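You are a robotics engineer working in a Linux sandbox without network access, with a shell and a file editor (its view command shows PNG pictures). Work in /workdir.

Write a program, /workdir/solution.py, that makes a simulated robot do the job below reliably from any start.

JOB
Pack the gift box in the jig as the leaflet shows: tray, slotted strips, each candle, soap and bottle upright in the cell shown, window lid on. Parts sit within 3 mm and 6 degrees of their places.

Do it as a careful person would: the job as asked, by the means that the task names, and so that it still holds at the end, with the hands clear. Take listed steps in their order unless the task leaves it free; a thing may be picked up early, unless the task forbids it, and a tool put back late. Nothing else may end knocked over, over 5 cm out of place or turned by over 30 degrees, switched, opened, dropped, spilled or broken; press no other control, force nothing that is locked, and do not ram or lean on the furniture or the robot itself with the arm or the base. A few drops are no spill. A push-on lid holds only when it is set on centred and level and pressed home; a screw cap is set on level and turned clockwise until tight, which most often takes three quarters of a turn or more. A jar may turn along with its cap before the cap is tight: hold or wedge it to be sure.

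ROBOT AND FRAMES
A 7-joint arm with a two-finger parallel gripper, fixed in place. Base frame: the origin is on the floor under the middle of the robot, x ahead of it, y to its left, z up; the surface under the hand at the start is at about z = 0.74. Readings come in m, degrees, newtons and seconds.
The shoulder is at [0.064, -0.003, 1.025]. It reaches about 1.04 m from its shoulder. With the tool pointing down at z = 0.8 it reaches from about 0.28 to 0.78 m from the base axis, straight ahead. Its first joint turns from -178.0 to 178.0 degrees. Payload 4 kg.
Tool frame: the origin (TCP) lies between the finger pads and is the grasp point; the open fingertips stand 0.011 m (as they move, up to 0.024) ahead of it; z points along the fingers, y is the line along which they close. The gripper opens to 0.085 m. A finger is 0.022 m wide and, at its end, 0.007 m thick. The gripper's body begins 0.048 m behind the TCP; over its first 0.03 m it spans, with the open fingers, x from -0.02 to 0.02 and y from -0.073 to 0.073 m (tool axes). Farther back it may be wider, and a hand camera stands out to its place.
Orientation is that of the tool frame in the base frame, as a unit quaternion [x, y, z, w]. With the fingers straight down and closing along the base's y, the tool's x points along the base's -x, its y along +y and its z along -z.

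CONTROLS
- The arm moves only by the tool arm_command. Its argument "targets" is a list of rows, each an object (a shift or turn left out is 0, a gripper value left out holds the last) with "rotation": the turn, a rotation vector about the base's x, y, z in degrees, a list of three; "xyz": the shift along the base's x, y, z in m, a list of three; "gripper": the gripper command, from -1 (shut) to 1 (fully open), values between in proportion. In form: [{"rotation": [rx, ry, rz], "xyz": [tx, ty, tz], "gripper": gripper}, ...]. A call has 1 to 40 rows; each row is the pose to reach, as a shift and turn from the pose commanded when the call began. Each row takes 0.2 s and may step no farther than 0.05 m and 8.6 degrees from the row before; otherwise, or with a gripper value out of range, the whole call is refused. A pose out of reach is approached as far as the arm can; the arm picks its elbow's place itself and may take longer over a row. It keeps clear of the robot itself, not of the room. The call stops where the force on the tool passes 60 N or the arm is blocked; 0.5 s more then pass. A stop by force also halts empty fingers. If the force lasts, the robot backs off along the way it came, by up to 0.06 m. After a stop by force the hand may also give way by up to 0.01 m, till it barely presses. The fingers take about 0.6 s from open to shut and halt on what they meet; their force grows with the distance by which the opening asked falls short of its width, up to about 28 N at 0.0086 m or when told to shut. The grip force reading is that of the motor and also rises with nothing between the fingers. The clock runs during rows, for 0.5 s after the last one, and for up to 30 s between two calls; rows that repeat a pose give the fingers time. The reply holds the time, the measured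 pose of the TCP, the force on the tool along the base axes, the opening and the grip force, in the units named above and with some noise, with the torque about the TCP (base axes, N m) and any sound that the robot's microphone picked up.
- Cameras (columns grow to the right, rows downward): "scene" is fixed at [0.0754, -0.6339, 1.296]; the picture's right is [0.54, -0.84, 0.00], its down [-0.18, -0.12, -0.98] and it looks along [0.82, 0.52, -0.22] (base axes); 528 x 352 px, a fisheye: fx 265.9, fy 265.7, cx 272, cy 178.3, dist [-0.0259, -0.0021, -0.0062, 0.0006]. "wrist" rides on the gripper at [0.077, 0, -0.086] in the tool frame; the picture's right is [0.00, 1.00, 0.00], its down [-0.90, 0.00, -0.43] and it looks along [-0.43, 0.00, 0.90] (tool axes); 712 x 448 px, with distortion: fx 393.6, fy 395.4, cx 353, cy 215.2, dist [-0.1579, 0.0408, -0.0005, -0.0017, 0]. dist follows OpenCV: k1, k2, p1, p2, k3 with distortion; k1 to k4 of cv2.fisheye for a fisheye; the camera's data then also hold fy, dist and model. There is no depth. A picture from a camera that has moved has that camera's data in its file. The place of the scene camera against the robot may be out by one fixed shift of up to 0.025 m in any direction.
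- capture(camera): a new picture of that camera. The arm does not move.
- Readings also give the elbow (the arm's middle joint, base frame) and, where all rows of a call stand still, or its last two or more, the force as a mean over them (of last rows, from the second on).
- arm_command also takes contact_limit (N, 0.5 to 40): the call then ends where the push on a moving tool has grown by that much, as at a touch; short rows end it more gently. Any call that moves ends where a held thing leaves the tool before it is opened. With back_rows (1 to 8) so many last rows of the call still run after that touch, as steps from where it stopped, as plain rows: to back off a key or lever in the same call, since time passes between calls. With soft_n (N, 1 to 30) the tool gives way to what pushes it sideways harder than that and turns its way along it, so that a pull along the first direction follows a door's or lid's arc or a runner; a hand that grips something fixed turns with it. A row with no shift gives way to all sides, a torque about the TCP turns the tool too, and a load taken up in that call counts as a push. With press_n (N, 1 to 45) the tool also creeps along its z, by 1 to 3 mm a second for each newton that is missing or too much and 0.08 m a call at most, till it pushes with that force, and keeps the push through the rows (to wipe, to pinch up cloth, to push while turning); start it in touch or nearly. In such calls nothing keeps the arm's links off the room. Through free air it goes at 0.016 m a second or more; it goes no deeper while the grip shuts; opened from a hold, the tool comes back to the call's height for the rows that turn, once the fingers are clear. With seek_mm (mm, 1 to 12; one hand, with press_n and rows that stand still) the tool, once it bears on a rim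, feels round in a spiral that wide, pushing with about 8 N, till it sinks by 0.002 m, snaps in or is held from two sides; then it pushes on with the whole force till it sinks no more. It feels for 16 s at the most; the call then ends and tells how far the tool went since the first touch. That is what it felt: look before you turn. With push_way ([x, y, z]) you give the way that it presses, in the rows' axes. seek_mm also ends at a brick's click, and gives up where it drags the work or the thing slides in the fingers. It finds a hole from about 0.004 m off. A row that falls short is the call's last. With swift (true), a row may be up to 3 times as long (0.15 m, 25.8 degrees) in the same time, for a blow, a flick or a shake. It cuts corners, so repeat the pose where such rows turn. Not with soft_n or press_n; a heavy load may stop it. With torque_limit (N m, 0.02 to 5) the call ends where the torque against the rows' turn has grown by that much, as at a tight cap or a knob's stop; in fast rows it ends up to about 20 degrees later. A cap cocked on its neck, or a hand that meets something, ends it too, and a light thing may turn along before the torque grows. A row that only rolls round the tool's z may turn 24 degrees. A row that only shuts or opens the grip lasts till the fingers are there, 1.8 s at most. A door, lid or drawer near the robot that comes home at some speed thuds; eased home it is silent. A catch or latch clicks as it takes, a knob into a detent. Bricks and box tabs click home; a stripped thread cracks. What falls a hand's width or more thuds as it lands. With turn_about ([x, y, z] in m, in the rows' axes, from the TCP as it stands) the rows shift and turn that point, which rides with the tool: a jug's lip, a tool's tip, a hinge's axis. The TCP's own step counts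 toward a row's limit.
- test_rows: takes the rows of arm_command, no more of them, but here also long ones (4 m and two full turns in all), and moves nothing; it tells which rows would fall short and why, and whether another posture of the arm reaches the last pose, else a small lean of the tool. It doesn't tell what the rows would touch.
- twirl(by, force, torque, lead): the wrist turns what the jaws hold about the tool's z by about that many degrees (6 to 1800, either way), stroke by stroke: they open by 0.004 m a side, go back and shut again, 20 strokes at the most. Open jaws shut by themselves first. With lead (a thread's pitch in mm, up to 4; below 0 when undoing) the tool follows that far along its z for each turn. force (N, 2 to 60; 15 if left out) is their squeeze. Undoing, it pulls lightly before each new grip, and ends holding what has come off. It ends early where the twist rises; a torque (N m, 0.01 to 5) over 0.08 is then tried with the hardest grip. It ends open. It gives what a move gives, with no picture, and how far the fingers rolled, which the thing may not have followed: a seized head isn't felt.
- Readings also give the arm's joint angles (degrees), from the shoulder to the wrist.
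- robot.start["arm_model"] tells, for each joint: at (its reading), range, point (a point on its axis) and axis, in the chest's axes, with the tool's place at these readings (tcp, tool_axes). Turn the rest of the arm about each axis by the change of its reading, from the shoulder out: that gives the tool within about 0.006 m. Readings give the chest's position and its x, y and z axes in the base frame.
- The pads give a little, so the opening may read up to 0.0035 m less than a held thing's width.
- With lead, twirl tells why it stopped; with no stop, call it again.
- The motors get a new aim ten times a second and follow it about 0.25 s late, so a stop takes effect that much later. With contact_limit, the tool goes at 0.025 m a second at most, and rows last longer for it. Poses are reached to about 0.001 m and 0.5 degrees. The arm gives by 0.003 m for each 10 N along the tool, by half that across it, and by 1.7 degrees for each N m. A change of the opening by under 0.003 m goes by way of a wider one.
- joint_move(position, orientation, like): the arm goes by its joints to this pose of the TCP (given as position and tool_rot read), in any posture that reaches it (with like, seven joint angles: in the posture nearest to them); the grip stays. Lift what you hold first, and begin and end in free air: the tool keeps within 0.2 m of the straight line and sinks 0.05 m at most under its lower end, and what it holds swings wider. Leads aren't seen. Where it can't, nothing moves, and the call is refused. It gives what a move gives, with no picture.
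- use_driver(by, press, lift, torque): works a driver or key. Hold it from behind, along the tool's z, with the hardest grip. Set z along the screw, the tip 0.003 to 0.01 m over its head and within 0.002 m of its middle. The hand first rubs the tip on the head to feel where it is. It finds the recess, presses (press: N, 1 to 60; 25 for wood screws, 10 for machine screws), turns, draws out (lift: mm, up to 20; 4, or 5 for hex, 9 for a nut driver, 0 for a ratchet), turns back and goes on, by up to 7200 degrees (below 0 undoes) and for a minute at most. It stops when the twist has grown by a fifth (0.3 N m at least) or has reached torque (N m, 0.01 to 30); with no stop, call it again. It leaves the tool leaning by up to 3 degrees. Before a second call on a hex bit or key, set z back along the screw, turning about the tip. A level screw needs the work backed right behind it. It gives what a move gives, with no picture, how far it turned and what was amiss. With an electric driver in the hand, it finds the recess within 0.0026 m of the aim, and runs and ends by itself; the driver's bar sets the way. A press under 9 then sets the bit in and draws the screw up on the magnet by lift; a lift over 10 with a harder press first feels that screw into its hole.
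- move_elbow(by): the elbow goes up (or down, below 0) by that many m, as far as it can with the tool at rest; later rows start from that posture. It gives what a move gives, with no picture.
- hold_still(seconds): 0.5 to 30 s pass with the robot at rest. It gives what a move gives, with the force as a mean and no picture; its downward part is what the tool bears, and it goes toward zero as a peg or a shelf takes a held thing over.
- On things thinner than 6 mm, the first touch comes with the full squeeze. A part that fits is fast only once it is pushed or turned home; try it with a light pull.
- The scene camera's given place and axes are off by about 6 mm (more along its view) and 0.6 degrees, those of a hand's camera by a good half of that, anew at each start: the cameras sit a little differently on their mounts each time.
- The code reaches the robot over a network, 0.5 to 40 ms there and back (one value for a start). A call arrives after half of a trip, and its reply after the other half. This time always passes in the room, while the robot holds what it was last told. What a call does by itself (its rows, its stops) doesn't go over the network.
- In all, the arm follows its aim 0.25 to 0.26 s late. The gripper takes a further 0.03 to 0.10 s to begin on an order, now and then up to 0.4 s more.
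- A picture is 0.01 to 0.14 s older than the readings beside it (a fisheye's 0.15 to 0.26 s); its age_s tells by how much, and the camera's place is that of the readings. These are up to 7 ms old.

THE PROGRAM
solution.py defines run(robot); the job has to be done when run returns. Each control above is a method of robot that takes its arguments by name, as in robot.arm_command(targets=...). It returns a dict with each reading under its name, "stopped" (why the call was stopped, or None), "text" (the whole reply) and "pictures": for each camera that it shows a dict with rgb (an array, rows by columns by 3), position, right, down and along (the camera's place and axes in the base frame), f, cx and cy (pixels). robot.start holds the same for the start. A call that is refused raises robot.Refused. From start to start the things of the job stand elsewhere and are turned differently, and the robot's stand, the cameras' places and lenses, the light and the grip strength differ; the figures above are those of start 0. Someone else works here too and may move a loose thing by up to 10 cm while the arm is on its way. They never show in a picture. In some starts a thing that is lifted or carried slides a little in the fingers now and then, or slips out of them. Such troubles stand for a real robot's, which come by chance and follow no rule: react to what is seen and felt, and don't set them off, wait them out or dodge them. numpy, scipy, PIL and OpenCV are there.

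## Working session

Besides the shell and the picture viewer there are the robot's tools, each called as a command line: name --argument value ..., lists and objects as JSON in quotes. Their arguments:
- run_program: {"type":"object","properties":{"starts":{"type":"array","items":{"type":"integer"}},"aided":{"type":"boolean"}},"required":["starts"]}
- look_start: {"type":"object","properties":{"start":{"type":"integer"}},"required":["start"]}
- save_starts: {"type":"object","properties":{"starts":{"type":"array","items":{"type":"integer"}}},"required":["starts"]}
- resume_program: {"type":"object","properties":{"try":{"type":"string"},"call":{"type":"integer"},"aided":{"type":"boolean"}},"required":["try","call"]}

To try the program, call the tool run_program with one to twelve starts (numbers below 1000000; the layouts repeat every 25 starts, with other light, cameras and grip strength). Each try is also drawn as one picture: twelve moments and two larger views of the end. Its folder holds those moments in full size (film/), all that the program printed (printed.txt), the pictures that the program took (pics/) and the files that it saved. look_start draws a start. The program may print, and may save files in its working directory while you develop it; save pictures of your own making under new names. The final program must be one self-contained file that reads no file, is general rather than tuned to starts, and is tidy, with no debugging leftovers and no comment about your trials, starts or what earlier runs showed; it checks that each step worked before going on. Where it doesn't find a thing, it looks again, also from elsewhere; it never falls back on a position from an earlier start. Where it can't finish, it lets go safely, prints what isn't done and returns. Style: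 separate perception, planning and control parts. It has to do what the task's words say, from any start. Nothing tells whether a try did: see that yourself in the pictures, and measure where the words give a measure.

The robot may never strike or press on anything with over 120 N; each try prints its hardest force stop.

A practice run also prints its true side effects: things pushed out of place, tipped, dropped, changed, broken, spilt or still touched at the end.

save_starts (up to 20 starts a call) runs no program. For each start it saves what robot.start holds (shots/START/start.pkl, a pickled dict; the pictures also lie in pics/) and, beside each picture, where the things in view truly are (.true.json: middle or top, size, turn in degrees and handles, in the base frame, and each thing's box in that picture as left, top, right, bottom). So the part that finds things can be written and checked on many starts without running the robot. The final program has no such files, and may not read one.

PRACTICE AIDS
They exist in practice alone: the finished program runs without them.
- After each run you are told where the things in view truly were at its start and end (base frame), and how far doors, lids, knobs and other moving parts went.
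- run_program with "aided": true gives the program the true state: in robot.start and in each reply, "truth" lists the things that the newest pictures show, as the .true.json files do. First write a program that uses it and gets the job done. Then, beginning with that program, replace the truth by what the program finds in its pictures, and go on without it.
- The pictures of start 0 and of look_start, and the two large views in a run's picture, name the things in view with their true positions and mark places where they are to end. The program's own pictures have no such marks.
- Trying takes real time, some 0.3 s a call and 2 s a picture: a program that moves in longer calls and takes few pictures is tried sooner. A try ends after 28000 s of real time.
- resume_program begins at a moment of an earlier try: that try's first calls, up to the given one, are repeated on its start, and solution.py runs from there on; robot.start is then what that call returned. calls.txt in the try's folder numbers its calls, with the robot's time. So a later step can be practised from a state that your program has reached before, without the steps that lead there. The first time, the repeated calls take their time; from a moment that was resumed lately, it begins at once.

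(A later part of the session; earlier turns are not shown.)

```bash
cd /workdir && cat src/30_planning.py
```

```text
# ======================================================================================
# Planning: what the arm reaches, and the room that the hand and the things take up
# ======================================================================================

SHOULDER = np.array([0.06, 0.0, 1.025])
UPPER_ARM, FOREARM, WRIST_TO_TCP = 0.4208, 0.3143, 0.3095
LENS, SIGHT = np.array([0.0768, 0.0, -0.0857]), unit(np.array([-0.25, 0.0, 0.99]))
WIDE_OPEN, FINGER_HALF = 0.085, 11 * MM
HOVER, CRUISE_HEIGHT = 0.075, TABLE_HEIGHT + 0.085

# A box, or the cylinder within it, given by two corners in the frame `pose`.
Solid = namedtuple("Solid", "pose corners round", defaults=[False])


def hand_axes(heading, pitch=0.0):
    """Fingers down and camera toward `heading`; a pitch below 0 leans the fingertips that way too."""
    return turn(Z * heading) @ turn(Y * pitch) @ turn(X * 180)


def raised(pose, height):
    return shifted(pose, Z * height)


def posture(tool):
    """The joint angles for a pose of the tool with the elbow up, and the distance from shoulder to wrist."""
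    wrist = place(tool, -WRIST_TO_TCP * Z) - SHOULDER
    span = norm(wrist)
    elbow = np.arccos(np.clip((span ** 2 - UPPER_ARM ** 2 - FOREARM ** 2) / (2 * UPPER_ARM * FOREARM), -1, 1))
    lift = angle_between(wrist, Z) - bearing((UPPER_ARM + FOREARM * np.cos(elbow), FOREARM * np.sin(elbow)))
    hand = (turn(Z * bearing(wrist)) @ turn(Y * (lift + np.degrees(elbow)))).T @ tool[:3, :3]
    wrist_joints = -bearing(hand[:, 2]), angle_between(hand[:, 2], Z), bearing(hand[2])
    return np.array([bearing(wrist), lift, 0.0, np.degrees(elbow), *wrist_joints]), span


def reachable(tool, strict=True):
    """Plans are strict, so that there is room left for corrections."""
    joints, span = posture(tool)
    spare = 1.0 if strict else 0.0
    return (0.27 + 0.02 * spare < span < 0.728 - 0.012 * spare and abs(joints[4]) < 110 - 20 * spare
            and 12 + 8 * spare < joints[5] < 114 - 5 * spare and abs(joints[6]) < 170 - 12 * spare)


def walls(inner, outer, height):
    ends = [np.array([(inner[0], -outer[1], 0), (outer[0], outer[1], height)]),
            np.array([(-outer[0], inner[1], 0), (outer[0], outer[1], height)])]
    return ends + [corners * (-1, -1, 1) for corners in ends]


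BODY = {
    "tray": walls(RIM_INNER, TRAY_HALF, TRAY_HEIGHT) + [box(TRAY_HALF, 0, TRAY_FLOOR)],
    "lid": [box(LID_HALF, 0, LID_HEIGHT), box(BOW_HALF, LID_HEIGHT, LID_HEIGHT + BOW_HEIGHT)],
    "bottle": [box([GOOD_RADIUS] * 2, 0, CAP_FOOT - 4 * MM), box([CAP_RADIUS] * 2, 0, HEIGHT["bottle"])],
    **{kind: [box([GOOD_RADIUS] * 2, 0, HEIGHT[kind])] for kind in ("candle", "soap")},
    **{kind: [box((length / 2, STRIP_THICKNESS / 2), 0, STRIP_HEIGHT)] for kind, length in STRIP_LENGTH.items()},
}


def solids(part):
    return [Solid(part.pose, corners, part.kind in GOOD_HEIGHT) for corners in BODY[part.kind]]


def furniture(bench, jig, pad, plan):
    """The bench with the wall at its left end, the jig, the pad and the leaflet, as far as they are known."""
    shapes = [(frame(), box((2, 2), 0, TABLE_HEIGHT)), (bench, np.array([(-1.5, -1, -1), (-0.58, 1, 1)])),
              (jig, box(JIG_HALF, -JIG_THICKNESS, 0)), (pad, np.column_stack([PAD_CORNERS, (-PAD_THICKNESS, 0)])),
              (plan, np.array([(*-PLAN_CENTRE, -0.1), (*(LEAFLET_SIZE - PLAN_CENTRE), 0.005)]))]
    shapes += [(jig, np.array([middle - run * BLOCK_HALF_LENGTH, middle + run * BLOCK_HALF_LENGTH - out * BLOCK_WIDTH + Z * BLOCK_HEIGHT]))
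               for middle, out, run in BLOCKS]
    return [Solid(pose, corners) for pose, corners in shapes if pose is not None]


def room_above(jig):
    return Solid(jig, box(JIG_HALF + 0.01, -JIG_THICKNESS, 0.2))


def distances(solid, points):
    half = np.abs(solid.corners[1] - solid.corners[0]) / 2
    own = np.abs(local(solid.pose, points) - solid.corners.mean(axis=0))
    over = np.stack([norm(own[..., :2]), own[..., 2]], axis=-1) - half[1:] if solid.round else own - half
    return norm(np.maximum(over, 0)) + np.minimum(over.max(axis=-1), 0)


def skin(corners, spacing):
    """Points all over the faces of a box."""
    ticks = [np.linspace(a, b, int(abs(b - a) / spacing) + 2) for a, b in corners.T]
    points = np.array(list(product(*ticks)))
    return points[np.any((points == corners[0]) | (points == corners[1]), axis=1)]


@lru_cache
def part_skin(kind):
    points = np.concatenate([skin(corners, 0.015) for corners in BODY[kind]])
    if kind in GOOD_HEIGHT:
        points[:, :2] *= GOOD_RADIUS / np.maximum(norm(points[:, :2]), GOOD_RADIUS)[:, None]
    return points


@lru_cache
def hand_skin(opening):
    sections = [piece[:4] + share * (piece[4:] - piece[:4]) for piece in finger_pieces(opening) for share in np.linspace(0, 1, 6)]
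    finger = np.unique(np.concatenate([skin(section[[0, 3]], 0.012) for section in sections]), axis=0)
    body = [skin(np.array(corners), 0.025) for corners in (
        [(-0.020, -0.045, -0.078), (0.020, 0.045, -0.048)],
        [(-0.072, -0.045, -0.125), (0.107, 0.045, -0.072)],
        [(-0.048, -0.048, -0.350), (0.082, 0.048, -0.125)])]
    return np.concatenate([finger, finger * (1, -1, 1)] + body)


def clearance(points, obstacles, enough):
    """The least distance from points to obstacles, or `enough` if it is more."""
    low, high = points.min(axis=0), points.max(axis=0)
    least = enough
    for solid in obstacles:
        if distances(solid, (low + high) / 2) < norm(high - low) / 2 + least:
            least = min(least, distances(solid, points).min())
    return least


# ======================================================================================
# Planning: paths and viewpoints
# ======================================================================================

ROW_SHIFT, ROW_TURN = 0.045, 7.8


def eased(rows):
    """Shares of the way for a move that takes so many rows at full speed, with a soft start and end."""
    count = int(rows) + 1
    while True:
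        speeds = np.minimum(1, np.minimum(np.arange(count) + 1, count - np.arange(count)) / 2.5)
        if speeds.sum() >= rows:
            return np.cumsum(speeds) / speeds.sum()
        count += 1


def straight(start, goal):
    shift, swing = apart(start, goal)
    return [blend(start, goal, share) for share in eased(max(shift / ROW_SHIFT, swing / ROW_TURN))]


def polar(tool):
    """Bearing and distance from the arm's first axis, height, heading against the bearing, pitch and roll."""
    offset = tool[:3, 3] - SHOULDER
    heading, pitch, roll = Rotation.from_matrix(tool[:3, :3] @ turn(X * 180)).as_euler("ZYX", degrees=True)
    return np.array([bearing(offset), norm(offset[:2]), tool[2, 3], wrap(heading - bearing(offset)), pitch, roll])


def from_polar(values):
    azimuth, radius, height, spin, pitch, roll = values
    position = SHOULDER * (1, 1, 0) + turn(Z * azimuth) @ (radius, 0, height)
    return frame(position, hand_axes(azimuth + spin, pitch) @ turn(X * roll))


def arc(start, goal):
    """A path round the arm's first axis, on which the wrist never winds past its stop."""
    first, change = polar(start), polar(goal) - polar(start)
    probes = [from_polar(first + share * change) for share in np.linspace(0, 1, 9)]
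    rows = 8 * np.max([np.divide(apart(a, b), (ROW_SHIFT, ROW_TURN)) for a, b in zip(probes, probes[1:])])
    return [from_polar(first + share * change) for share in eased(rows)]


def route(start, goal, points, obstacles):
    """A path up, over and down for a hand whose surface, with its load, is `points`."""
    def aloft(tool, height):
        return raised(tool, max(0.0, height - place(tool, points)[:, 2].min()))

    def drawn_in(tool, radius, slant):
        values = polar(tool)
        return from_polar([values[0], min(values[1], radius), *values[2:4], *values[4:] * slant])

    ways = product((9, 0.62, 0.55, 0.48), (0, 0.02, 0.05, 0.12, -0.025, -0.05), (1, 0))
    for radius, extra, slant in sorted(ways, key=lambda way: max(way[1], -10 * way[1]) - min(way[0], 0.7) - 0.3 * way[2]):
        first, last = aloft(start, CRUISE_HEIGHT + extra), aloft(goal, CRUISE_HEIGHT + extra)
        stops = [first, drawn_in(first, radius, slant), drawn_in(last, radius, slant), last]
        over = [pose for a, b in zip(stops, stops[1:]) if not np.allclose(a, b, atol=1e-4) for pose in arc(a, b)]
        room = min(0.008, *(0.8 * clearance(place(end, points), obstacles, 1.0) for end in (first, last)))
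        if room > 0.003 and all(reachable(pose, strict=False) for pose in over + ([first] if first[2, 3] > start[2, 3] else [])) and \
                all(clearance(place(pose, points), obstacles, room) >= room for pose in over):
            up, down = (straight(a, b) if abs(a[2, 3] - b[2, 3]) > 0.1 * MM else [] for a, b in ((start, first), (last, goal)))
            return up + over + down
    raise OutOfReach("there is no free path")


def viewpoint(target, distance, obstacles, spin=0.0, pitch=-20.0, lean=0.0):
    """A pose from which the camera sees `target`; `lean` tips its gaze away from the robot."""
    azimuth, points = bearing(target - SHOULDER), hand_skin(WIDE_OPEN)
    for share, extra in product((1, 0.6, 0), sorted(range(-40, 41, 5), key=abs)):
        axes = turn(Z * azimuth) @ turn(Y * -(lean + extra)) @ hand_axes(share * spin, pitch)
        tool = frame(target - axes @ (LENS + SIGHT * distance), axes)
        if reachable(tool) and clearance(place(tool, points), obstacles, 0.02) >= 0.02:
            return tool
    raise OutOfReach("there is no place to look from")


# ======================================================================================
# Planning: grasps
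# ======================================================================================

# The tool's pose in the part's frame, the width between the pads when they hold it, the openings
# for taking it and for letting it go, and how much this grip is disliked. The fingers go
# `deeper` if there is room, and as they close they may `lift` the part into another pose.
Grip = namedtuple("Grip", "tool width approach release cost deeper lift", defaults=[0.0, np.eye(4)])
# A grip with its cost where it is used, the likeness of the part that it refers to, and where it is to go.
Choice = namedtuple("Choice", "cost grip pose goal", defaults=[np.inf, None, None, None])
DIP_ANGLE = {"long": 6.0, "short": 10.0}
OVERHANG = 68 * MM  # of a wall or strip beyond the fingers, so that its end is in the picture
RUN_IN, LEDGE_OVERHANG = 28 * MM, 14 * MM


def pinch(point, heading, pitch, depth, width):
    """The tool aimed at a point on top of a part, with the lowest corner of its fingers `depth` below it."""
    axes, angle = hand_axes(heading, pitch), np.radians(pitch)
    ahead = (depth - FINGER_HALF * abs(np.sin(angle))) / np.cos(angle)
    return frame(point + axes[:, 2] * (ahead - fingertip(width)), axes)


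def backed(tool, distance):
    """The tool drawn back from a grip, as steeply as the plane of its pads allows."""
    return shifted(tool, distance * unit(Z - tool[:3, 1] * tool[2, 1]))


def hovering(tool):
    return raised(backed(tool, RUN_IN), HOVER - RUN_IN)


def grips(kind):
    """The grips with which a part can be put into its place."""
    top = Z * HEIGHT[kind]
    if kind == "tray":
        middle, width = (RIM_OUTER + RIM_INNER) / 2, RIM_OUTER - RIM_INNER
        spots = [((RIM_OUTER[0] - OVERHANG, side * middle[1], 0), 0, width[1], 0.0) for side in (-1, 1)]
        spots += [((side * middle[0], RIM_OUTER[1] - OVERHANG, 0), 90, width[0], 1.5) for side in (-1, 1)]
        spots += [((CELL / 2, side * middle[1], 0), 0, width[1], 2.5) for side in (-1, 1)]
        return [Grip(pinch(top + spot, heading, pitch, 18 * MM, w), w, 0.022, 0.016, cost + abs(pitch) / 15)
                for spot, heading, w, cost in spots for pitch in range(-30, 31, 10)]
    if kind in STRIP_LENGTH:
        spot = top + X * (STRIP_LENGTH[kind] / 2 - OVERHANG)
        return ([Grip(pinch(spot, 0, pitch, depth * MM, STRIP_THICKNESS), STRIP_THICKNESS, opening * MM, 0.014, cost + abs(pitch) / 10)
                 for depth, opening, cost in ((21, 18, 0), (17, 14, 1), (14, 13, 2.5)) for pitch in range(-30, 21, 5)]
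                + [edge_grip(spot[0], pitch, sense * lift) for pitch, sense, lift in product((0, -10, -20, 10), (-1, 1), (18, 25, 35))])
    if kind == "lid":
        return [bow_grip(0, pitch, 0.045) for pitch in range(-30, 31, 10)]
    width = 2 * (CAP_RADIUS if kind == "bottle" else GOOD_RADIUS)
    depth = min(15 * MM, HEIGHT[kind] + TRAY_FLOOR - TRAY_HEIGHT - 2 * MM)
    return [Grip(pinch(top, 0, pitch, depth, width), width, width + 0.018, width + 0.008, abs(pitch + 3) / 15)
            for pitch in (0, -10, 10, -20, 20, -30, 30, -45, 45)]


def bow_grip(skew, pitch, opening):
    width = 2 * BOW_HALF[1]
    tool = pinch(Z * (LID_HEIGHT + BOW_HEIGHT), skew, pitch, BOW_HEIGHT - 2 * MM, width)
    return Grip(tool, width, opening, opening, abs(skew) / 10 + abs(pitch) / 15)


def edge_grip(x, pitch, lift):
    """A pinch of a strip's top edge, which the lower finger may first raise by an angle like the page of a book."""
    angle = np.radians(lift)
    opening = max(0.016, 0.012 + 2 * STRIP_HEIGHT * abs(np.sin(angle)))
    return Grip(pinch(np.array([x, 0, STRIP_HEIGHT]), 0, pitch, 12 * MM, STRIP_THICKNESS), STRIP_THICKNESS, opening, 0.014,
                3 + abs(x) / 0.05 + abs(pitch) / 10 + (lift / 15) ** 2,
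                lift=frame(axes=turn(X * lift)) @ frame(Z * STRIP_HEIGHT * (np.cos(angle) - 1)))


def width_grip(x, heading, pitch, margin):
    """A grip across a strip that lies flat."""
    face = frame((x, STRIP_THICKNESS / 2, STRIP_HEIGHT / 2), np.column_stack([X, -Z, Y]))
    return Grip(face @ pinch(0 * Z, heading, pitch, 1.0 * MM, STRIP_HEIGHT), STRIP_HEIGHT, STRIP_HEIGHT + margin, STRIP_HEIGHT + 0.01,
                abs(x) / 0.05 + abs(pitch) / 5 + 0.012 / margin, deeper=7 * MM)


def side_grip(kind, height, slant, margin):
    """A grip across a good at some height, with the fingers slanted against its axis; 0 is from its top."""
    width = 2 * (CAP_RADIUS if kind == "bottle" and height > CAP_FOOT else GOOD_RADIUS)
    tool = frame(Z * height, turn(Y * slant)) @ pinch(0 * Z, 0, 0, 9 * MM, width)
    return Grip(tool, width, width + margin, width + 0.012, abs(height - 0.026) / 0.02 + 0.018 / margin)


def makeshift_grips(kind):
    """Further grips, which are only good for moving a part to where it can be taken properly."""
    if kind == "lid":
        return [bow_grip(skew, pitch, 0.045 + abs(skew) * 0.8 * MM) for skew in range(-50, 51, 10) for pitch in range(-55, 1, 5)]
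    if kind in STRIP_LENGTH:
        spots = (0, -CELL, CELL)
        return ([edge_grip(*way) for way in product(spots, (0, -20, 20), (0, -18, 18, -25, 25, -35, 35))]
                + [width_grip(*way) for way in product(spots, (0, 180), (0, -15, 15), (0.014, 0.007))])
    if kind in GOOD_HEIGHT:
        heights = (0.012, 0.024, 0.052) if kind == "bottle" else (0.012, 0.026, 0.042)
        return [side_grip(kind, *way) for way in product(heights, (-150, -125, -95, -70, -50, -25, 25, 50, 70, 95, 125, 150), (0.018, 0.008))]
    return []


def resting_places(kind, pad, tray):
    """Poses in which a part may be put down for a while: on the pad, and for a flat strip on the tray's end walls."""
    if kind in STRIP_LENGTH:
        ledge = frame((RIM_OUTER[0] + LEDGE_OVERHANG - STRIP_HEIGHT, 0, TRAY_HEIGHT + STRIP_THICKNESS / 2), np.column_stack([Y, Z, X]))
        return ([pad @ frame(Y * (index * STRIP_PITCH + side * 9 * MM)) for index in range(-2, 3) for side in (-1, 1)]
                + [tray @ flat((0, 0, 0), yaw) @ ledge for yaw in (0, 180)])
    if kind == "lid":
        return [pad @ flat(Y * y, yaw) for y in (-0.02, 0.03, 0.08) for yaw in range(0, 180, 15)]
    spots = [(0.09, -1.5 * STRIP_PITCH, 0), (0.02, -0.5 * STRIP_PITCH, 0)]
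    lying = frame((-HEIGHT[kind] / 2, 0, GOOD_RADIUS), turn(Y * 90))
    return [pad @ frame(spot) for spot in spots] + [pad @ flat(spots[1], yaw) @ lying for yaw in range(0, 360, 60)]


def likenesses(part):
    """The poses in which a part looks the same as it does now."""
    return [part.pose @ flat((0, 0, 0), yaw) for yaw in range(0, 360, 15 if part.kind in GOOD_HEIGHT else 180)]


def nearest_likeness(part, pose):
    return min(likenesses(part), key=lambda likeness: apart(likeness, pose)[1])


def easiest(part, tool_in_part, width, opening, obstacles, near, strict=True, dip=0.0):
    """Of a part's likenesses, the one for which the hand is best placed: (cost, pose), or (inf, None).

    Nothing else may get between the fingers, and the arm must be able to tip the part's front end down by `dip`.
    """
    points, options = hand_skin(opening), []
    for pose in likenesses(part):
        tool = pose @ tool_in_part
        if tool[2, 2] > -0.25:
            continue
        tipped = raised(swung(tool, tool[:3, 3], pose[:3, 1] * dip), 0.055)
        if all(reachable(stage, strict) for stage in (tool, hovering(tool), tipped)):
            spin, slant = polar(tool)[3], 180 - tilt(tool)
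            options.append((abs(spin - polar(near)[3]) / 200 * min(1 + (slant / 35) ** 4, 5) + (spin / 150) ** 4 + (slant / 50) ** 4, pose))
    best = np.inf, None
    for cost, pose in sorted(options, key=lambda option: option[0]):
        if cost < best[0]:
            tool = pose @ tool_in_part
            room = min(clearance(place(backed(tool, share * RUN_IN), points), obstacles, 6 * MM) for share in (0, 0.5, 1))
            if room > 0.3 * MM and cost + (6 - room / MM) ** 2 / 8 < best[0] and clearance(place(tool, hand_skin(width)), obstacles, MM) > -MM:
                best = cost + (6 - room / MM) ** 2 / 8, pose
    return best


def takings(part, choices, obstacles, near):
    """Those of some grips that suit a part where it is, the best first."""
    options = [(easiest(part, grip.lift @ grip.tool, grip.width, grip.approach, obstacles, near), grip) for grip in choices]
    return sorted((Choice(cost + grip.cost, grip, pose) for (cost, pose), grip in options if pose is not None), key=lambda choice: choice.cost)


def best_move(kind, options, goals, obstacles, dip=0.0):
    """The best of some takings for bringing a part to one of some goals, each given with its own cost."""
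    best = Choice()
    for extra, goal in sorted(goals, key=lambda item: item[0]):
        for option in options:
            if extra + option.cost < best.cost:
                grip = option.grip
                leaving, _ = easiest(Part(kind, goal), grip.tool, grip.width, grip.release, obstacles, option.pose @ grip.tool, dip=dip)
                if extra + option.cost + leaving < best.cost:
                    best = Choice(extra + option.cost + leaving, grip, option.pose, goal)
    return best


def choose_grip(part, goal, obstacles, near):
    """The proper grip that best suits a part both where it is and at its goal."""
    return best_move(part.kind, takings(part, grips(part.kind), obstacles, near), [(0, goal)], obstacles, DIP_ANGLE.get(part.kind, 0.0))


def choose_detour(part, goal, places, obstacles, near):
    """A move to one of some places from which a part can go on to its goal, at once or after one more move."""
    def move(start, stops):
        return best_move(part.kind, takings(start, grips(part.kind) + makeshift_grips(part.kind), obstacles, near), stops, obstacles)

    stops = [(choose_grip(Part(part.kind, pose), goal, obstacles, near).cost + tilt(pose) / 15, pose) for pose in places]
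    choice = move(part, stops)
    if choice.grip is None:
        choice = move(part, [(move(Part(part.kind, pose), stops).cost, pose) for cost, pose in stops if cost == np.inf])
    return choice


def poke(point, headings, obstacles, near, stroke=0 * X):
    """The shut fingers with their tips at a point, with room to come down to it and to go on by a stroke, or None."""
    tools = [pinch(point, heading, pitch, 0.0, 0.0) for heading, pitch in product(headings, (0, -20, 20))]
    for tool in sorted(tools, key=lambda tool: abs(polar(tool)[3] - polar(near)[3]) - 5 * tilt(tool)):
        stages = [raised(tool, HOVER), raised(tool, 0.02), tool, shifted(tool, stroke / 2), shifted(tool, stroke)]
        if all(reachable(stage) and clearance(place(stage, hand_skin(0.0)), obstacles, MM) > 0.3 * MM for stage in stages):
            return tool
    return None


def choose_shove(part, obstacles, near, haven):
    """Where the shut fingers start, and the stroke with which they push a part to more room, rather toward a haven."""
    body = place(part.pose, part_skin(part.kind))
    low, high = body[:, 2].min(), body[:, 2].max()
    beside = [solid for solid in obstacles if place(solid.pose, solid.corners)[:, 2].max() > low + 3 * MM]
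    options = []
    for heading, length in product(range(0, 360, 30), (0.035, 0.015)):
        way = turn(Z * heading) @ X
        crowding = np.clip(1 + depth_in(beside, body + way * length) / 0.025, 0, 2).mean()
        options.append((crowding + 4 * (norm(part.middle + way * length - haven) - norm(part.middle - haven)) - 8 * length, heading, length))
    for _, heading, length in sorted(options):
        for height, aside in product((low + 2 * MM, (low + high) / 2, max(high - 8 * MM, low + 2 * MM)), (0, -0.05, 0.05)):
            lane = flat((*part.middle[:2], height), heading) @ frame(Y * aside)
            ahead = [x for x, y, z in local(lane, body) if abs(y) < 9 * MM and z > -MM]
            if ahead:
                gap = 0.013 + (high - height) / 5
                stroke = lane[:3, 0] * (gap - 0.007 + length)
                tool = poke(place(lane, X * (min(ahead) - gap)), (heading - 90, heading + 90), obstacles, near, stroke)
                if tool is not None:
                    return tool, stroke
    raise Trouble(f"there is no way to grasp or to shift the {part.name}")


def free_places(kind, places, obstacles):
    return [pose for pose in places if clearance(place(raised(pose, 6 * MM), part_skin(kind)), obstacles, 1.0) > 4 * MM]
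```

```bash
cd /workdir && cat src/00_head.py src/40_control.py; sed -n 305,322p src/50_job.py
```

```text
"""Pack a gift box: tray into the jig, slotted strips, twelve goods as the leaflet shows, lid on.

The file has four parts:
  perception  finds the things in the wrist camera's pictures and reads the leaflet,
  planning    chooses grasps and viewpoints that the arm reaches without touching anything,
  control     moves the arm and the gripper,
  the job     strings these together, checks every step and repeats what did not work.
Lengths are in metres, angles in degrees, and a pose is a 4 x 4 matrix in the base frame.
"""
from collections import Counter, namedtuple
from contextlib import suppress
from copy import copy
from dataclasses import dataclass, field
from functools import lru_cache, partial
from itertools import permutations, product

import cv2
import numpy as np
from scipy.spatial.transform import Rotation

MM = 0.001
X, Y, Z = np.eye(3)

# Every part has its origin in the middle of its underside and its x along its length;
# the jig has it on top of its board. Pairs are half a length and half a width.
TABLE_HEIGHT = 0.74
MAT_THICKNESS = 6 * MM
PAD_CORNERS, PAD_THICKNESS = np.array([(-135.0, -89.0), (135.0, 281.0)]) * MM, 12 * MM
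JIG_HALF, JIG_THICKNESS, JIG_BEVEL = np.array([140.0, 110.0]) * MM, 14 * MM, 1.5 * MM
BLOCK_OUTER, BLOCK_HEIGHT = np.array([130.4, 100.8]) * MM, 11.8 * MM
BLOCK_HALF_LENGTH, BLOCK_WIDTH, BLOCK_SPREAD = 25 * MM, 15 * MM, 70 * MM
TRAY_HALF, TRAY_STEP = np.array([113.5, 84.0]) * MM, 20 * MM
RIM_OUTER, RIM_INNER = np.array([110.0, 80.5]) * MM, np.array([104.5, 78.0]) * MM
TRAY_HEIGHT, TRAY_FLOOR = 40 * MM, 4 * MM
STRIP_LENGTH = {"long": 214 * MM, "short": 155 * MM}
STRIP_THICKNESS, STRIP_HEIGHT = 3 * MM, 36 * MM
STRIP_PITCH, STRIP_FOOT = 33 * MM, 4 * MM
CELL, SLOT_WIDTH = 53 * MM, 4 * MM
SLOTS = {"long": ((-CELL, 0, CELL), 19 * MM, 35 * MM), "short": ((-CELL / 2, CELL / 2), 1 * MM, 17 * MM)}
GOOD_RADIUS = 19 * MM
GOOD_HEIGHT = {"candle": 52 * MM, "soap": 54 * MM, "bottle": 60 * MM}
CAP_RADIUS, CAP_FACE_RADIUS, CAP_FOOT, BOTTLE_SHOULDER = 11 * MM, 10.35 * MM, 43 * MM, 32 * MM
BOTTLE_LABEL, SOAP_BAND, SOAP_RADIUS = (6.5 * MM, 29 * MM), (16 * MM, 35 * MM), 18.75 * MM
LID_HALF, LID_HEIGHT, LID_FRAME = np.array([114.5, 85.0]) * MM, 51 * MM, 12.2 * MM
RIBBON_HALF, BOW_HALF, BOW_HEIGHT = 6 * MM, np.array([41.0, 9.0]) * MM, 18 * MM
HEIGHT = {"tray": TRAY_HEIGHT, "long": STRIP_HEIGHT, "short": STRIP_HEIGHT, "lid": LID_HEIGHT, **GOOD_HEIGHT}
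LEAFLET_LEAN, LEAFLET_SIZE = 30.0, np.array([0.41, 0.31])
PLAN_HALF, PLAN_CENTRE = np.array([41.0, 32.2]) * MM, np.array([310.0, 45.0]) * MM


class Trouble(Exception):
    """A step did not work."""


class OutOfReach(Trouble):
    """The arm cannot get to where it should."""


@dataclass(eq=False)
class Part:
    """A thing to be packed. Once it is, `seat` is its pose in the tray.

    It is `lost` while its pose is only a guess, and `fresh` when that pose needs no second look.
    `snags` are the places at which the fingers have failed to take it.
    """
    kind: str
    pose: np.ndarray
    seat: np.ndarray = None
    lost: bool = False
    fresh: bool = False
    snags: list = field(default_factory=list)

    @property
    def name(self):
        return f"{self.kind} strip" if self.kind in STRIP_LENGTH else self.kind

    @property
    def middle(self):
        return place(self.pose, Z * HEIGHT[self.kind] / 2)

    @property
    def top(self):
        return place(self.pose, Z * HEIGHT[self.kind])


# ======================================================================================
# Geometry
# ======================================================================================

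def turn(vector):
    """Rotation matrix of a rotation vector in degrees."""
    return cv2.Rodrigues(np.radians(np.asarray(vector, float)))[0]


def turn_vector(matrix):
    return Rotation.from_matrix(matrix).as_rotvec(degrees=True)


def frame(position=(0, 0, 0), axes=np.eye(3)):
    pose = np.eye(4)
    pose[:3, :3], pose[:3, 3] = axes, position
    return pose


def flat(position, yaw=0.0):
    return frame(position, turn(Z * yaw))


def place(pose, points):
    """Points given in a pose's own frame, in the outer frame."""
    return np.asarray(points, float) @ pose[:3, :3].T + pose[:3, 3]


def local(pose, points):
    """Points given in the outer frame, in a pose's own frame."""
    return (np.asarray(points, float) - pose[:3, 3]) @ pose[:3, :3]


def inverse(pose):
    return frame(local(pose, (0, 0, 0)), pose[:3, :3].T)


def shifted(pose, shift):
    return frame(pose[:3, 3] + shift, pose[:3, :3])


def swung(pose, point, vector):
    """A pose turned by a rotation vector about a point of the outer frame."""
    return frame(point, turn(vector)) @ shifted(pose, -np.asarray(point))


def norm(vectors):
    return np.linalg.norm(vectors, axis=-1)


def unit(vectors):
    return vectors / np.maximum(norm(vectors), 1e-12)[..., None]


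def wrap(angle, period=360):
    return (angle + period / 2) % period - period / 2


def bearing(vector):
    return np.degrees(np.arctan2(vector[1], vector[0]))


def angle_between(a, b):
    return np.degrees(np.arccos(np.clip(unit(a) @ unit(b), -1, 1)))


def tilt(pose):
    return angle_between(pose[:3, 2], Z)


def level(pose, height=None):
    """A pose turned upright, and brought to a height if one is given."""
    return flat((*pose[:2, 3], pose[2, 3] if height is None else height), bearing(pose[:3, 0]))


def pointing(position, axis, side=X):
    """A pose with its z along `axis` and its x as near to `side` as may be."""
    z = unit(np.asarray(axis, float))
    y = unit(np.cross(z, side if abs(z @ side) < 0.99 else Z))
    return frame(position, np.column_stack([np.cross(y, z), y, z]))


def apart(a, b):
    """Distance and angle between two poses."""
    return norm(a[:3, 3] - b[:3, 3]), norm(turn_vector(a[:3, :3].T @ b[:3, :3]))


def blend(a, b, share):
    swing = turn_vector(b[:3, :3] @ a[:3, :3].T)
    return frame(a[:3, 3] + share * (b[:3, 3] - a[:3, 3]), turn(share * swing) @ a[:3, :3])


def upturn(kind):
    """What turns a part upside down in its own place."""
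    return frame(Z * HEIGHT[kind], turn(X * 180))


def fingertip(opening):
    """How far the fingertips stand ahead of the TCP; they move on an arc."""
    return np.sqrt(0.0575 ** 2 - (opening / 2 - 0.0057) ** 2) - 0.033


# ======================================================================================
# Control
# ======================================================================================

class Hand:
    """Moves the arm and the gripper, and keeps the latest readings."""

    def __init__(self, robot):
        self.robot, self.camera = robot, Camera()
        self._read(robot.start)
        self.aim, self.squeezing, self.touched = self.pose, False, False
        self.tool_in_camera = inverse(frame(LENS, self.pose[:3, :3].T @ camera_pose(robot.start["pictures"]["wrist"])[:3, :3]))

    def _read(self, reply):
        self.pose = frame(reply["position"], Rotation.from_quat(reply["tool_rot"]).as_matrix())
        self.opening, self.force, self.moment = reply["gripper_width"], np.array(reply["wrist_force"]), np.array(reply["moment"])
        self.joints, self.stopped = np.array(reply["joint angles"]), reply["stopped"]

    def _call(self, control, **arguments):
        try:
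            reply = getattr(self.robot, control)(**arguments)
        except self.robot.Refused as refusal:
            raise Trouble(f"the robot refused: {refusal}") from refusal
        if "position" in reply:
            self._read(reply)
        return reply

    def look(self):
        data = self._call("capture", camera="wrist")["pictures"]["wrist"]
        self.pose = camera_pose(data) @ self.tool_in_camera
        return Picture(data, self.camera, self.pose, self.opening)

    def follow(self, path, opening=None, **options):
        """Pass through poses, one row each. Returns whether the robot got to the end."""
        self.squeezing = self.squeezing if opening is None else opening == 0
        while path:
            rows = []
            for pose in path[:40]:
                swing = turn_vector(pose[:3, :3] @ self.aim[:3, :3].T)
                if norm(swing) > 165:
                    break
                rows.append({"xyz": (pose[:3, 3] - self.aim[:3, 3]).tolist(), "rotation": swing.tolist()})
                if opening is not None:
                    rows[-1]["gripper"] = float(np.clip(2 * opening / WIDE_OPEN - 1, -1, 1))
            self._call("arm_command", targets=rows, **options)
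            self.aim, path = self.pose if self.stopped else path[len(rows) - 1], path[len(rows):]
            if self.stopped or apart(self.pose, self.aim)[0] > 8 * MM:
                return False
        return True

    def move(self, path, opening=None):
        if not self.follow(path, opening):
            raise Trouble(f"a move ended early ({self.stopped})")

    def go(self, goal, opening=None):
        self.move(straight(self.aim, goal), opening)

    def settle(self, goal, within=0.9 * MM):
        """The arm wanders a little while it moves; take that out by small steps."""
        for _ in range(4):
            shift, swing = apart(self.pose, goal)
            if shift < within and swing < 0.5:
                break
            self.aim = self.pose
            self.go(blend(self.pose, goal, 0.8))
        self.aim = self.pose

    def feel(self, goal, force, step=5 * MM, **options):
        """Move slowly toward a pose until something pushes back. Returns how much of the way was left."""
        shift, swing = apart(self.aim, goal)
        way, count = unit(goal[:3, 3] - self.aim[:3, 3]), int(np.ceil(max(shift / step, swing / 1.5, 1)))
        self.touched = not self.follow([blend(self.aim, goal, (k + 1) / count) for k in range(count)], contact_limit=force, **options)
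        left = (goal[:3, 3] - self.pose[:3, 3]) @ way
        if left > 3 * MM:
            self.relax()
        return left

    def relax(self):
        """Stop straining toward an aim that was not reached."""
        if apart(self.pose, self.aim)[0] > 2 * MM:
            self.follow(straight(self.aim, self.pose))
        self.aim = self.pose

    def press(self, path, way, force):
        """Follow a path while pushing another way with a steady force."""
        self.follow(path, press_n=force, push_way=list(map(float, way)))
        self.aim = self.pose

    def bearing_point(self, height):
        """Where, at a given height, the thing that the hand presses down is borne."""
        lever = np.cross(self.force, self.moment) / max(self.force @ self.force, 1.0)
        return self.pose[:3, 3] + lever + self.force * (height - self.pose[2, 3] - lever[2]) / max(self.force[2], 1.0)

    def grip(self, opening):
        self.follow([self.aim], opening)

    def swing_to(self, tool):
        """Go to a pose by the joints, with the elbow up."""
        self._call("joint_move", position=tool[:3, 3].tolist(), like=posture(tool)[0].tolist(),
                   orientation=Rotation.from_matrix(tool[:3, :3]).as_quat().tolist())
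        self.aim = self.pose


        hand, tool = self.hand, self.carrying(goal)
        if hand.feel(raised(tool, 4 * MM), 3.0, step=10 * MM) > 12 * MM:
            raise Trouble(f"the {self.held.name} met something on its way down")
        if hand.touched:
            tool = raised(tool, hand.pose[2, 3] - tool[2, 3])
        for _ in range(3):
            hand.settle(raised(tool, 3.5 * MM), 1.2 * MM)
            hand.feel(raised(tool, -6 * MM), 2.0, step=5 * MM)
            if norm(hand.pose[:2, 3] - tool[:2, 3]) < 1.2 * MM:
                break

    def nudge(self, part, goal):
        """Shift a part by a few millimetres."""
        choice = choose_grip(part, goal, self.obstacles(but=part) + part.snags, self.hand.aim)
        if choice.grip is None:
            return
        goal, part.pose = goal @ inverse(nearest_likeness(part, goal)) @ choice.pose, choice.pose
        self.travel(hovering(part.pose @ choice.grip.tool), choice.grip.approach)
```

```bash
cd /workdir && cat dev.py fault.py cfg.py lg.sh tr.sh res.py build.py ed.py; cat t21.py t23.py
```

```text
import pickle as _pk, time as _tm, traceback as _tb, re as _re, zlib as _zl
np.set_printoptions(precision=4, suppress=True, linewidth=200)
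_SHOTS, _T0, _JOB, _N = [], _tm.time(), [], [0]
def ps(T): return 'None' if T is None else f'{(T[:3,3]*1000).round(1)} yaw {bearing(T[:3,0]):.2f} lean {turn_vector(T[:3,:3]@turn(Z*-bearing(T[:3,0])))[:2].round(2)}'
def pj(T): return ps(T if T is None or _JOB[0].jig is None else inverse(_JOB[0].jig) @ T)
def log(*a):
    with open('log.txt', 'a') as f: f.write(_re.sub(r'\[ +', '[', _re.sub(r'(?<=\S) +', ' ', ' '.join(map(str, a)))) + '\n')
def _stack():
    return '>'.join(f.name for f in _tb.extract_stack() if f.name in _NAMES)
_call0 = Hand._call
def _call(self, control, **k):
    r = _call0(self, control, **k); _N[0] += 1
    if control == 'capture':
        c = dict(r['pictures']['wrist']); T = camera_pose(c) @ self.tool_in_camera
        c.update(tag=_stack(), tp=T[:3,3], tR=T[:3,:3], w=self.opening, truth=r.get('truth'), call=_N[0], mount=self.camera.mount.copy(), jig=_JOB[0].jig)
        _SHOTS.append(c); log(f'#{_N[0]} PIC {len(_SHOTS)-1} {_stack()}')
    else:
        e = ''
        if control == 'arm_command':
            row = k['targets'][-1]; want = frame(self.aim[:3,3] + row['xyz'], turn(row['rotation']) @ self.aim[:3,:3])
            e = f'n{len(k["targets"])} e{(local(want,self.pose[:3,3])*1000).round(1)} {apart(self.pose,want)[1]:.1f}'
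        p = self.pose[:3,3] if _JOB[0].jig is None else local(_JOB[0].jig, self.pose[:3,3])
        log(f'#{_N[0]} t{r["time"]:.0f} {_stack()} {e} p{(p*1000).round(1)} F{(self.force@self.pose[:3,:3]).round(1)} M{(self.moment@self.pose[:3,:3]).round(2)} w{self.opening*1000:.1f}', ('STOP ' + _re.sub('the force on the tool changed by.*', 'touch', str(self.stopped)).replace('stopped in ', '')) if self.stopped else '', [l for l in r['text'].split('\n') if 'sound' in l or 'hear' in l] or '')
    return r
Hand._call = _call
_NAMES = {n for c in (Explorer, Handler, Packer, Hand) for n in vars(c)} - {'pending', 'view_round', '_call', 'follow', 'move', 'look', 'view_bench', 'view', 'go', 'carry_to_tray'}
_fit0 = fit_edges
_FITS = []
def fit_edges(guess, outline, pictures, reach, slack, calibrate=False):
    f = _fit0(guess, outline, pictures, reach, slack, calibrate); _FITS.append(f); return f
def _wrap(name):
    f0 = globals()[name]
    def f(part, *a, **k):
        n = len(_FITS); r = f0(part, *a, **k)
        if not isinstance(part, Part): part = Part('tray' if 'rim' in name else 'lid' if 'lid' in name else 'jig', part)
        d = '' if r is None else f'moved {(local(part.pose, r[:3,3])*1000).round(1)} {turn_vector(part.pose[:3,:3].T@r[:3,:3]).round(1)}'
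        if name == 'find_part': _SHOTS[-1].update(state=_pk.loads(_pk.dumps(_state())), mid=a[1], npic=len(a[0]), kind=part.kind)
        if _SHOTS: _SHOTS[-1].setdefault('fits', []).append((part.kind, part.pose.copy(), r, name))
        log('   ', name, part.kind, pj(r), d, ' '.join(f'{x.support:.2f}/{x.count}' for x in _FITS[n:][-6:])); return r
    globals()[name] = f
for _n in ('refit', 'refit_held', 'refit_in_cell', 'refit_rim', 'refit_jig', 'find_part', 'refit_seated_lid'): _wrap(_n)
_init0 = Explorer.__init__
def _init(self, robot): _JOB.append(self); self.jig = None; _init0(self, robot)
Explorer.__init__ = _init
_tinit = Trouble.__init__
def _trouble(self, *a): _tinit(self, *a); log('TROUBLE', *a, '|', _stack())
_print = print
def print(*a):
    log('PRINT', *a)
    if not str(a[0]).startswith('Setback'): _print(str(a[0])[:90])
Trouble.__init__ = _trouble
def _state():
    j = _JOB[0]
    pk = lambda p: None if p is None else (p.kind, p.pose, p.seat, p.lost, p.fresh)
    return dict(bench=j.bench, jig=j.jig, pad=j.pad, plan=j.plan, layout=j.layout, tray=pk(j.tray), lid=pk(j.lid), strips=[pk(p) for p in j.strips], goods=[pk(p) for p in j.goods], mount=j.hand.camera.mount, cast=j.hand.camera.cast, home=j.tray_home, centred=j.centred, checked=j.checked)
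_STEP = [0]
def checkpoint(name):
    _pk.dump(dict(_state(), call=_N[0], step=_STEP[0]), open(f'state_{name}.pkl', 'wb')); log('CHECKPOINT', name, _N[0], 'real', round(_tm.time() - _T0))
def restore(job, s):
    A = lambda x: None if x is None else np.array(x)
    un = lambda p: None if p is None else Part(p[0], A(p[1]), A(p[2]), *p[3:])
    job.bench, job.jig, job.pad, job.plan, job.layout = A(s['bench']), A(s['jig']), A(s['pad']), A(s['plan']), s['layout']
    job.tray, job.lid, job.strips, job.goods = un(s['tray']), un(s['lid']), [un(p) for p in s['strips']], [un(p) for p in s['goods']]
    job.hand.camera.mount, job.hand.camera.cast = np.array(s['mount']), np.array(s['cast']); _STEP[0] = s['step']
    job.tray_home, job.centred, job.checked = A(s.get('home')), s.get('centred', s['step'] > 10), s.get('checked', False)
    if s['step'] > 4 and 'home' not in s: job.tray.seat = frame()
_UNTIL = [None]
class _Stop(Exception): pass
_pending0 = Packer.pending
def _pending(self):
    r = _pending0(self); n = 25 - len(r)
    if n > _STEP[0]: _STEP[0] = n; checkpoint(f's{n:02d}')
    if _UNTIL[0] and n >= _UNTIL[0] and not self.held: raise _Stop
    return r
Packer.pending = _pending
_main = run
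def run(robot):
    try: _main(robot)
    except _Stop: pass
    except Exception: log(_tb.format_exc()); _print(_tb.format_exc()[-130:])
    finally:
        _pk.dump(_SHOTS, open('shots.pkl', 'wb'))
        if _JOB: checkpoint('end')

_take0 = Handler.take
def _take(self, part, grip):
    log('TAKE', part.kind, pj(part.pose), f'tilt {tilt(part.pose):.0f} w{grip.width*1000:.0f}/{grip.approach*1000:.0f} lift{tilt(grip.lift):.0f} slant{180-tilt(part.pose@grip.lift@grip.tool):.0f}'); _take0(self, part, grip)
Handler.take = _take
# practice only: let go of the held part at a random row of a carry
import random as _rnd
_RATE, _LIMIT = {}, {}
_call1 = Hand._call
def _call2(self, control, **k):
    j = _JOB[0]; st = _stack()
    if control == 'arm_command' and j.held is not None and st.endswith('carry>bring>travel'):
        kind = 'good' if j.held.kind in GOOD_HEIGHT else 'strip' if j.held.kind in STRIP_LENGTH else j.held.kind
        if _rnd.random() < _RATE.get(kind, 0) and _LIMIT.get(kind, 99) > 0:
            _LIMIT[kind] = _LIMIT.get(kind, 99) - 1
            rows = k['targets']; at = _rnd.randrange(min(2, len(rows) - 1), len(rows))
            for r in rows[at:]: r['gripper'] = 2 * (j.grip.width + 0.008) / WIDE_OPEN - 1
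            log('DROP', j.held.kind, at, len(rows))
            k['targets'] = rows[:at + 5]
            _call1(self, control, **k)
            r = _call1(self, control, targets=[{'xyz': [0, 0, 0], 'rotation': [0, 0, 0], 'gripper': -1}])
            self.stopped = 'the held thing left the tool (injected)'
            return r
    return _call1(self, control, **k)
Hand._call = _call2
_RATE.update(tray=0.7, strip=0.45); _LIMIT.update(tray=1, strip=2); _UNTIL[0] = 11
#!/bin/bash
# lg.sh RUN START FROMPATTERN N EXCLUDE
sed -n "/$3/,\$p" /workdir/runs/$1_start$2/log.txt | grep -v "${5:-ZZZ}" | grep -v 'PRINT' | sed 's/pack_[a-z]*>//; s/^#//; s/ t[0-9]* / /; s/^ *//' | cut -c1-175 | head -${4:-60}
#!/bin/bash
# troubles of a run
for d in /workdir/runs/$1_start*; do echo "== ${d##*/}: $(grep -h 'TROUBLE\|Error' $d/log.txt | grep -v 'raise ' | sed 's/TROUBLE //; s/pack_//g; s/; the commanded.*one//' | cut -c1-${2:-90} | uniq -c | sed 's/^ *//' | head -${3:-8} | tr '\n' '|')"; done
"res.py RUN START CHECKPOINTNAME body.py : body defines go(job)"
import sys,glob,pickle,numpy as np,build
run,start,name,body=sys.argv[1:5]
f=sorted(glob.glob(f'runs/{int(run):03d}_start{start}/state_{name}*.pkl'))[0]; s=pickle.load(open(f,'rb'))
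def L(x):
    if isinstance(x,np.ndarray): return x.tolist()
    if isinstance(x,dict): return {k:L(v) for k,v in x.items()}
    if isinstance(x,(list,tuple)): return [L(v) for v in x]
    return x
src=build.core()+'\n\n'+open('dev.py').read()+'\n'+open(body).read()+f'''
_STATE={L(s)!r}
class _R:
    def __init__(s,r):
        s._r=r; s.start=dict(r.arm_command(targets=[{{}}])); s.start['pictures']=r.capture(camera='wrist')['pictures']
    def __getattr__(s,n): return getattr(s._r,n)
_run0=_main
def _main(robot):
    global Packer
    job=Packer(_R(robot)); restore(job,_STATE); _N[0]=_STATE['call']+2
    Packer=lambda robot: job
    go(job) if 'go' in globals() else _run0(robot)
'''
open('solution.py','w').write(src); compile(src,'s','exec'); print('try',f.split('/')[1],'call',s['call'])
import glob,sys
def core(): return ''.join(open(f).read() for f in sorted(glob.glob('/workdir/src/[0-9]*.py'))).rstrip()+'\n'
def write():
    import os
    t=f'/workdir/core{os.getpid()}.tmp'; open(t,'w').write(core()); os.replace(t,'/workdir/core.py')
if __name__=='__main__':
    s=core(); open('/workdir/core.py','w').write(s)
    if len(sys.argv)>1:
        open('/workdir/solution.py','w').write(s+''.join('\n\n'+open(f).read() for f in sys.argv[1:] if f!='final'))
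def sub(f,*pairs):
    s=open(f).read()
    for a,b in zip(pairs[::2],pairs[1::2]):
        assert a in s,(f,a)
        s=s.replace(a,b)
    open(f,'w').write(s)
def between(f,a,b,new):
    s=open(f).read(); i=s.index(a); j=len(s) if b is None else s.index(b,i+1); open(f,'w').write(s[:i]+new+s[j:])
H,P,T,G,K,L,C,J=['/workdir/src/'+n for n in ('00_head.py','10_picture.py','20_things.py','25_goods.py','27_parts.py','30_planning.py','40_control.py','50_job.py')]
"t21.py RUN start:nth ... : first picture of the nth find_part"
from t11 import *
run=int(sys.argv[1]); ims=[]
for a in sys.argv[2:]:
    st,n,*off=map(int,a.split(':')); S=load(run,st); cast=state(run,'end',st)['cast']
    I=[i for i,s in enumerate(S) if 'kind' in s]; i=I[n]; s=S[i]; f=[f for f in s['fits'] if f[3]=='find_part'][0]
    p=pic(S[i-(off[0] if off else 1)],cast); k=f[0]
    it=[] if f[2] is None else [(f[2],loose_strip_outline(k) if k in STRIP_LENGTH else outline_of(k))]
    ims.append(lab(show(p,it),f'{st}:{n} pic{i} {k} {f[2] is not None}'))
mont(ims,'v/a.png',2,0.8)
"plan on logged seeks"
from t22 import *
STRIP_GOAL={'long':STRIP_SEATS[0][1],'short':STRIP_SEATS[3][1]}
for n,s,P,(k,g,old,_),known,fix,z in seeks(list(map(int,sys.argv[3:])),sys.argv[1].split(','),int(sys.argv[2])):
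    if old is None or norm(P[0].eye-s['mid'])>.33: continue
    part=Part(k,old); ob=fix+[x for p in known if p.kind in BODY for x in solids(p)]; tray=z['tray'][1]; near=P[-1].tool; t0=time.time()
    goal=tray@(STRIP_GOAL[k] if k in STRIP_GOAL else LID_SEAT if k=='lid' else CELL_SEATS[1,1]) if k!='tray' else z['jig']
    d=lambda c:None if c.grip is None else f'{c.cost:.1f} w{c.grip.width*1e3:.0f}/{c.grip.approach*1e3:.0f} lift{tilt(c.grip.lift):.0f} '+('' if c.goal is None else str((local(z["jig"],c.goal[:3,3])*1e3).round())+f' t{tilt(c.goal):.0f}')
    a=choose_grip(part,goal,ob,near); b=choose_detour(part,goal,free_places(k,resting_places(k,z['pad'],tray),ob),ob,near) if a.grip is None else Choice(); t1=time.time()
    try: tool,st=choose_shove(part,ob,near,z['bench'][:3,3]); sh=f"{(local(z['jig'],place(tool,Z*fingertip(0)))*1e3).round()} {(st@z['jig'][:3,:3]*1e3).round()}"
    except Trouble: sh=None
    print(n,k,(local(z['jig'],part.middle)*1e3).round(),f'tilt {tilt(old):.0f}','|',d(a),'|',d(b),f'{t1-t0:.0f}s | shove',sh,f'{time.time()-t1:.0f}s')
```

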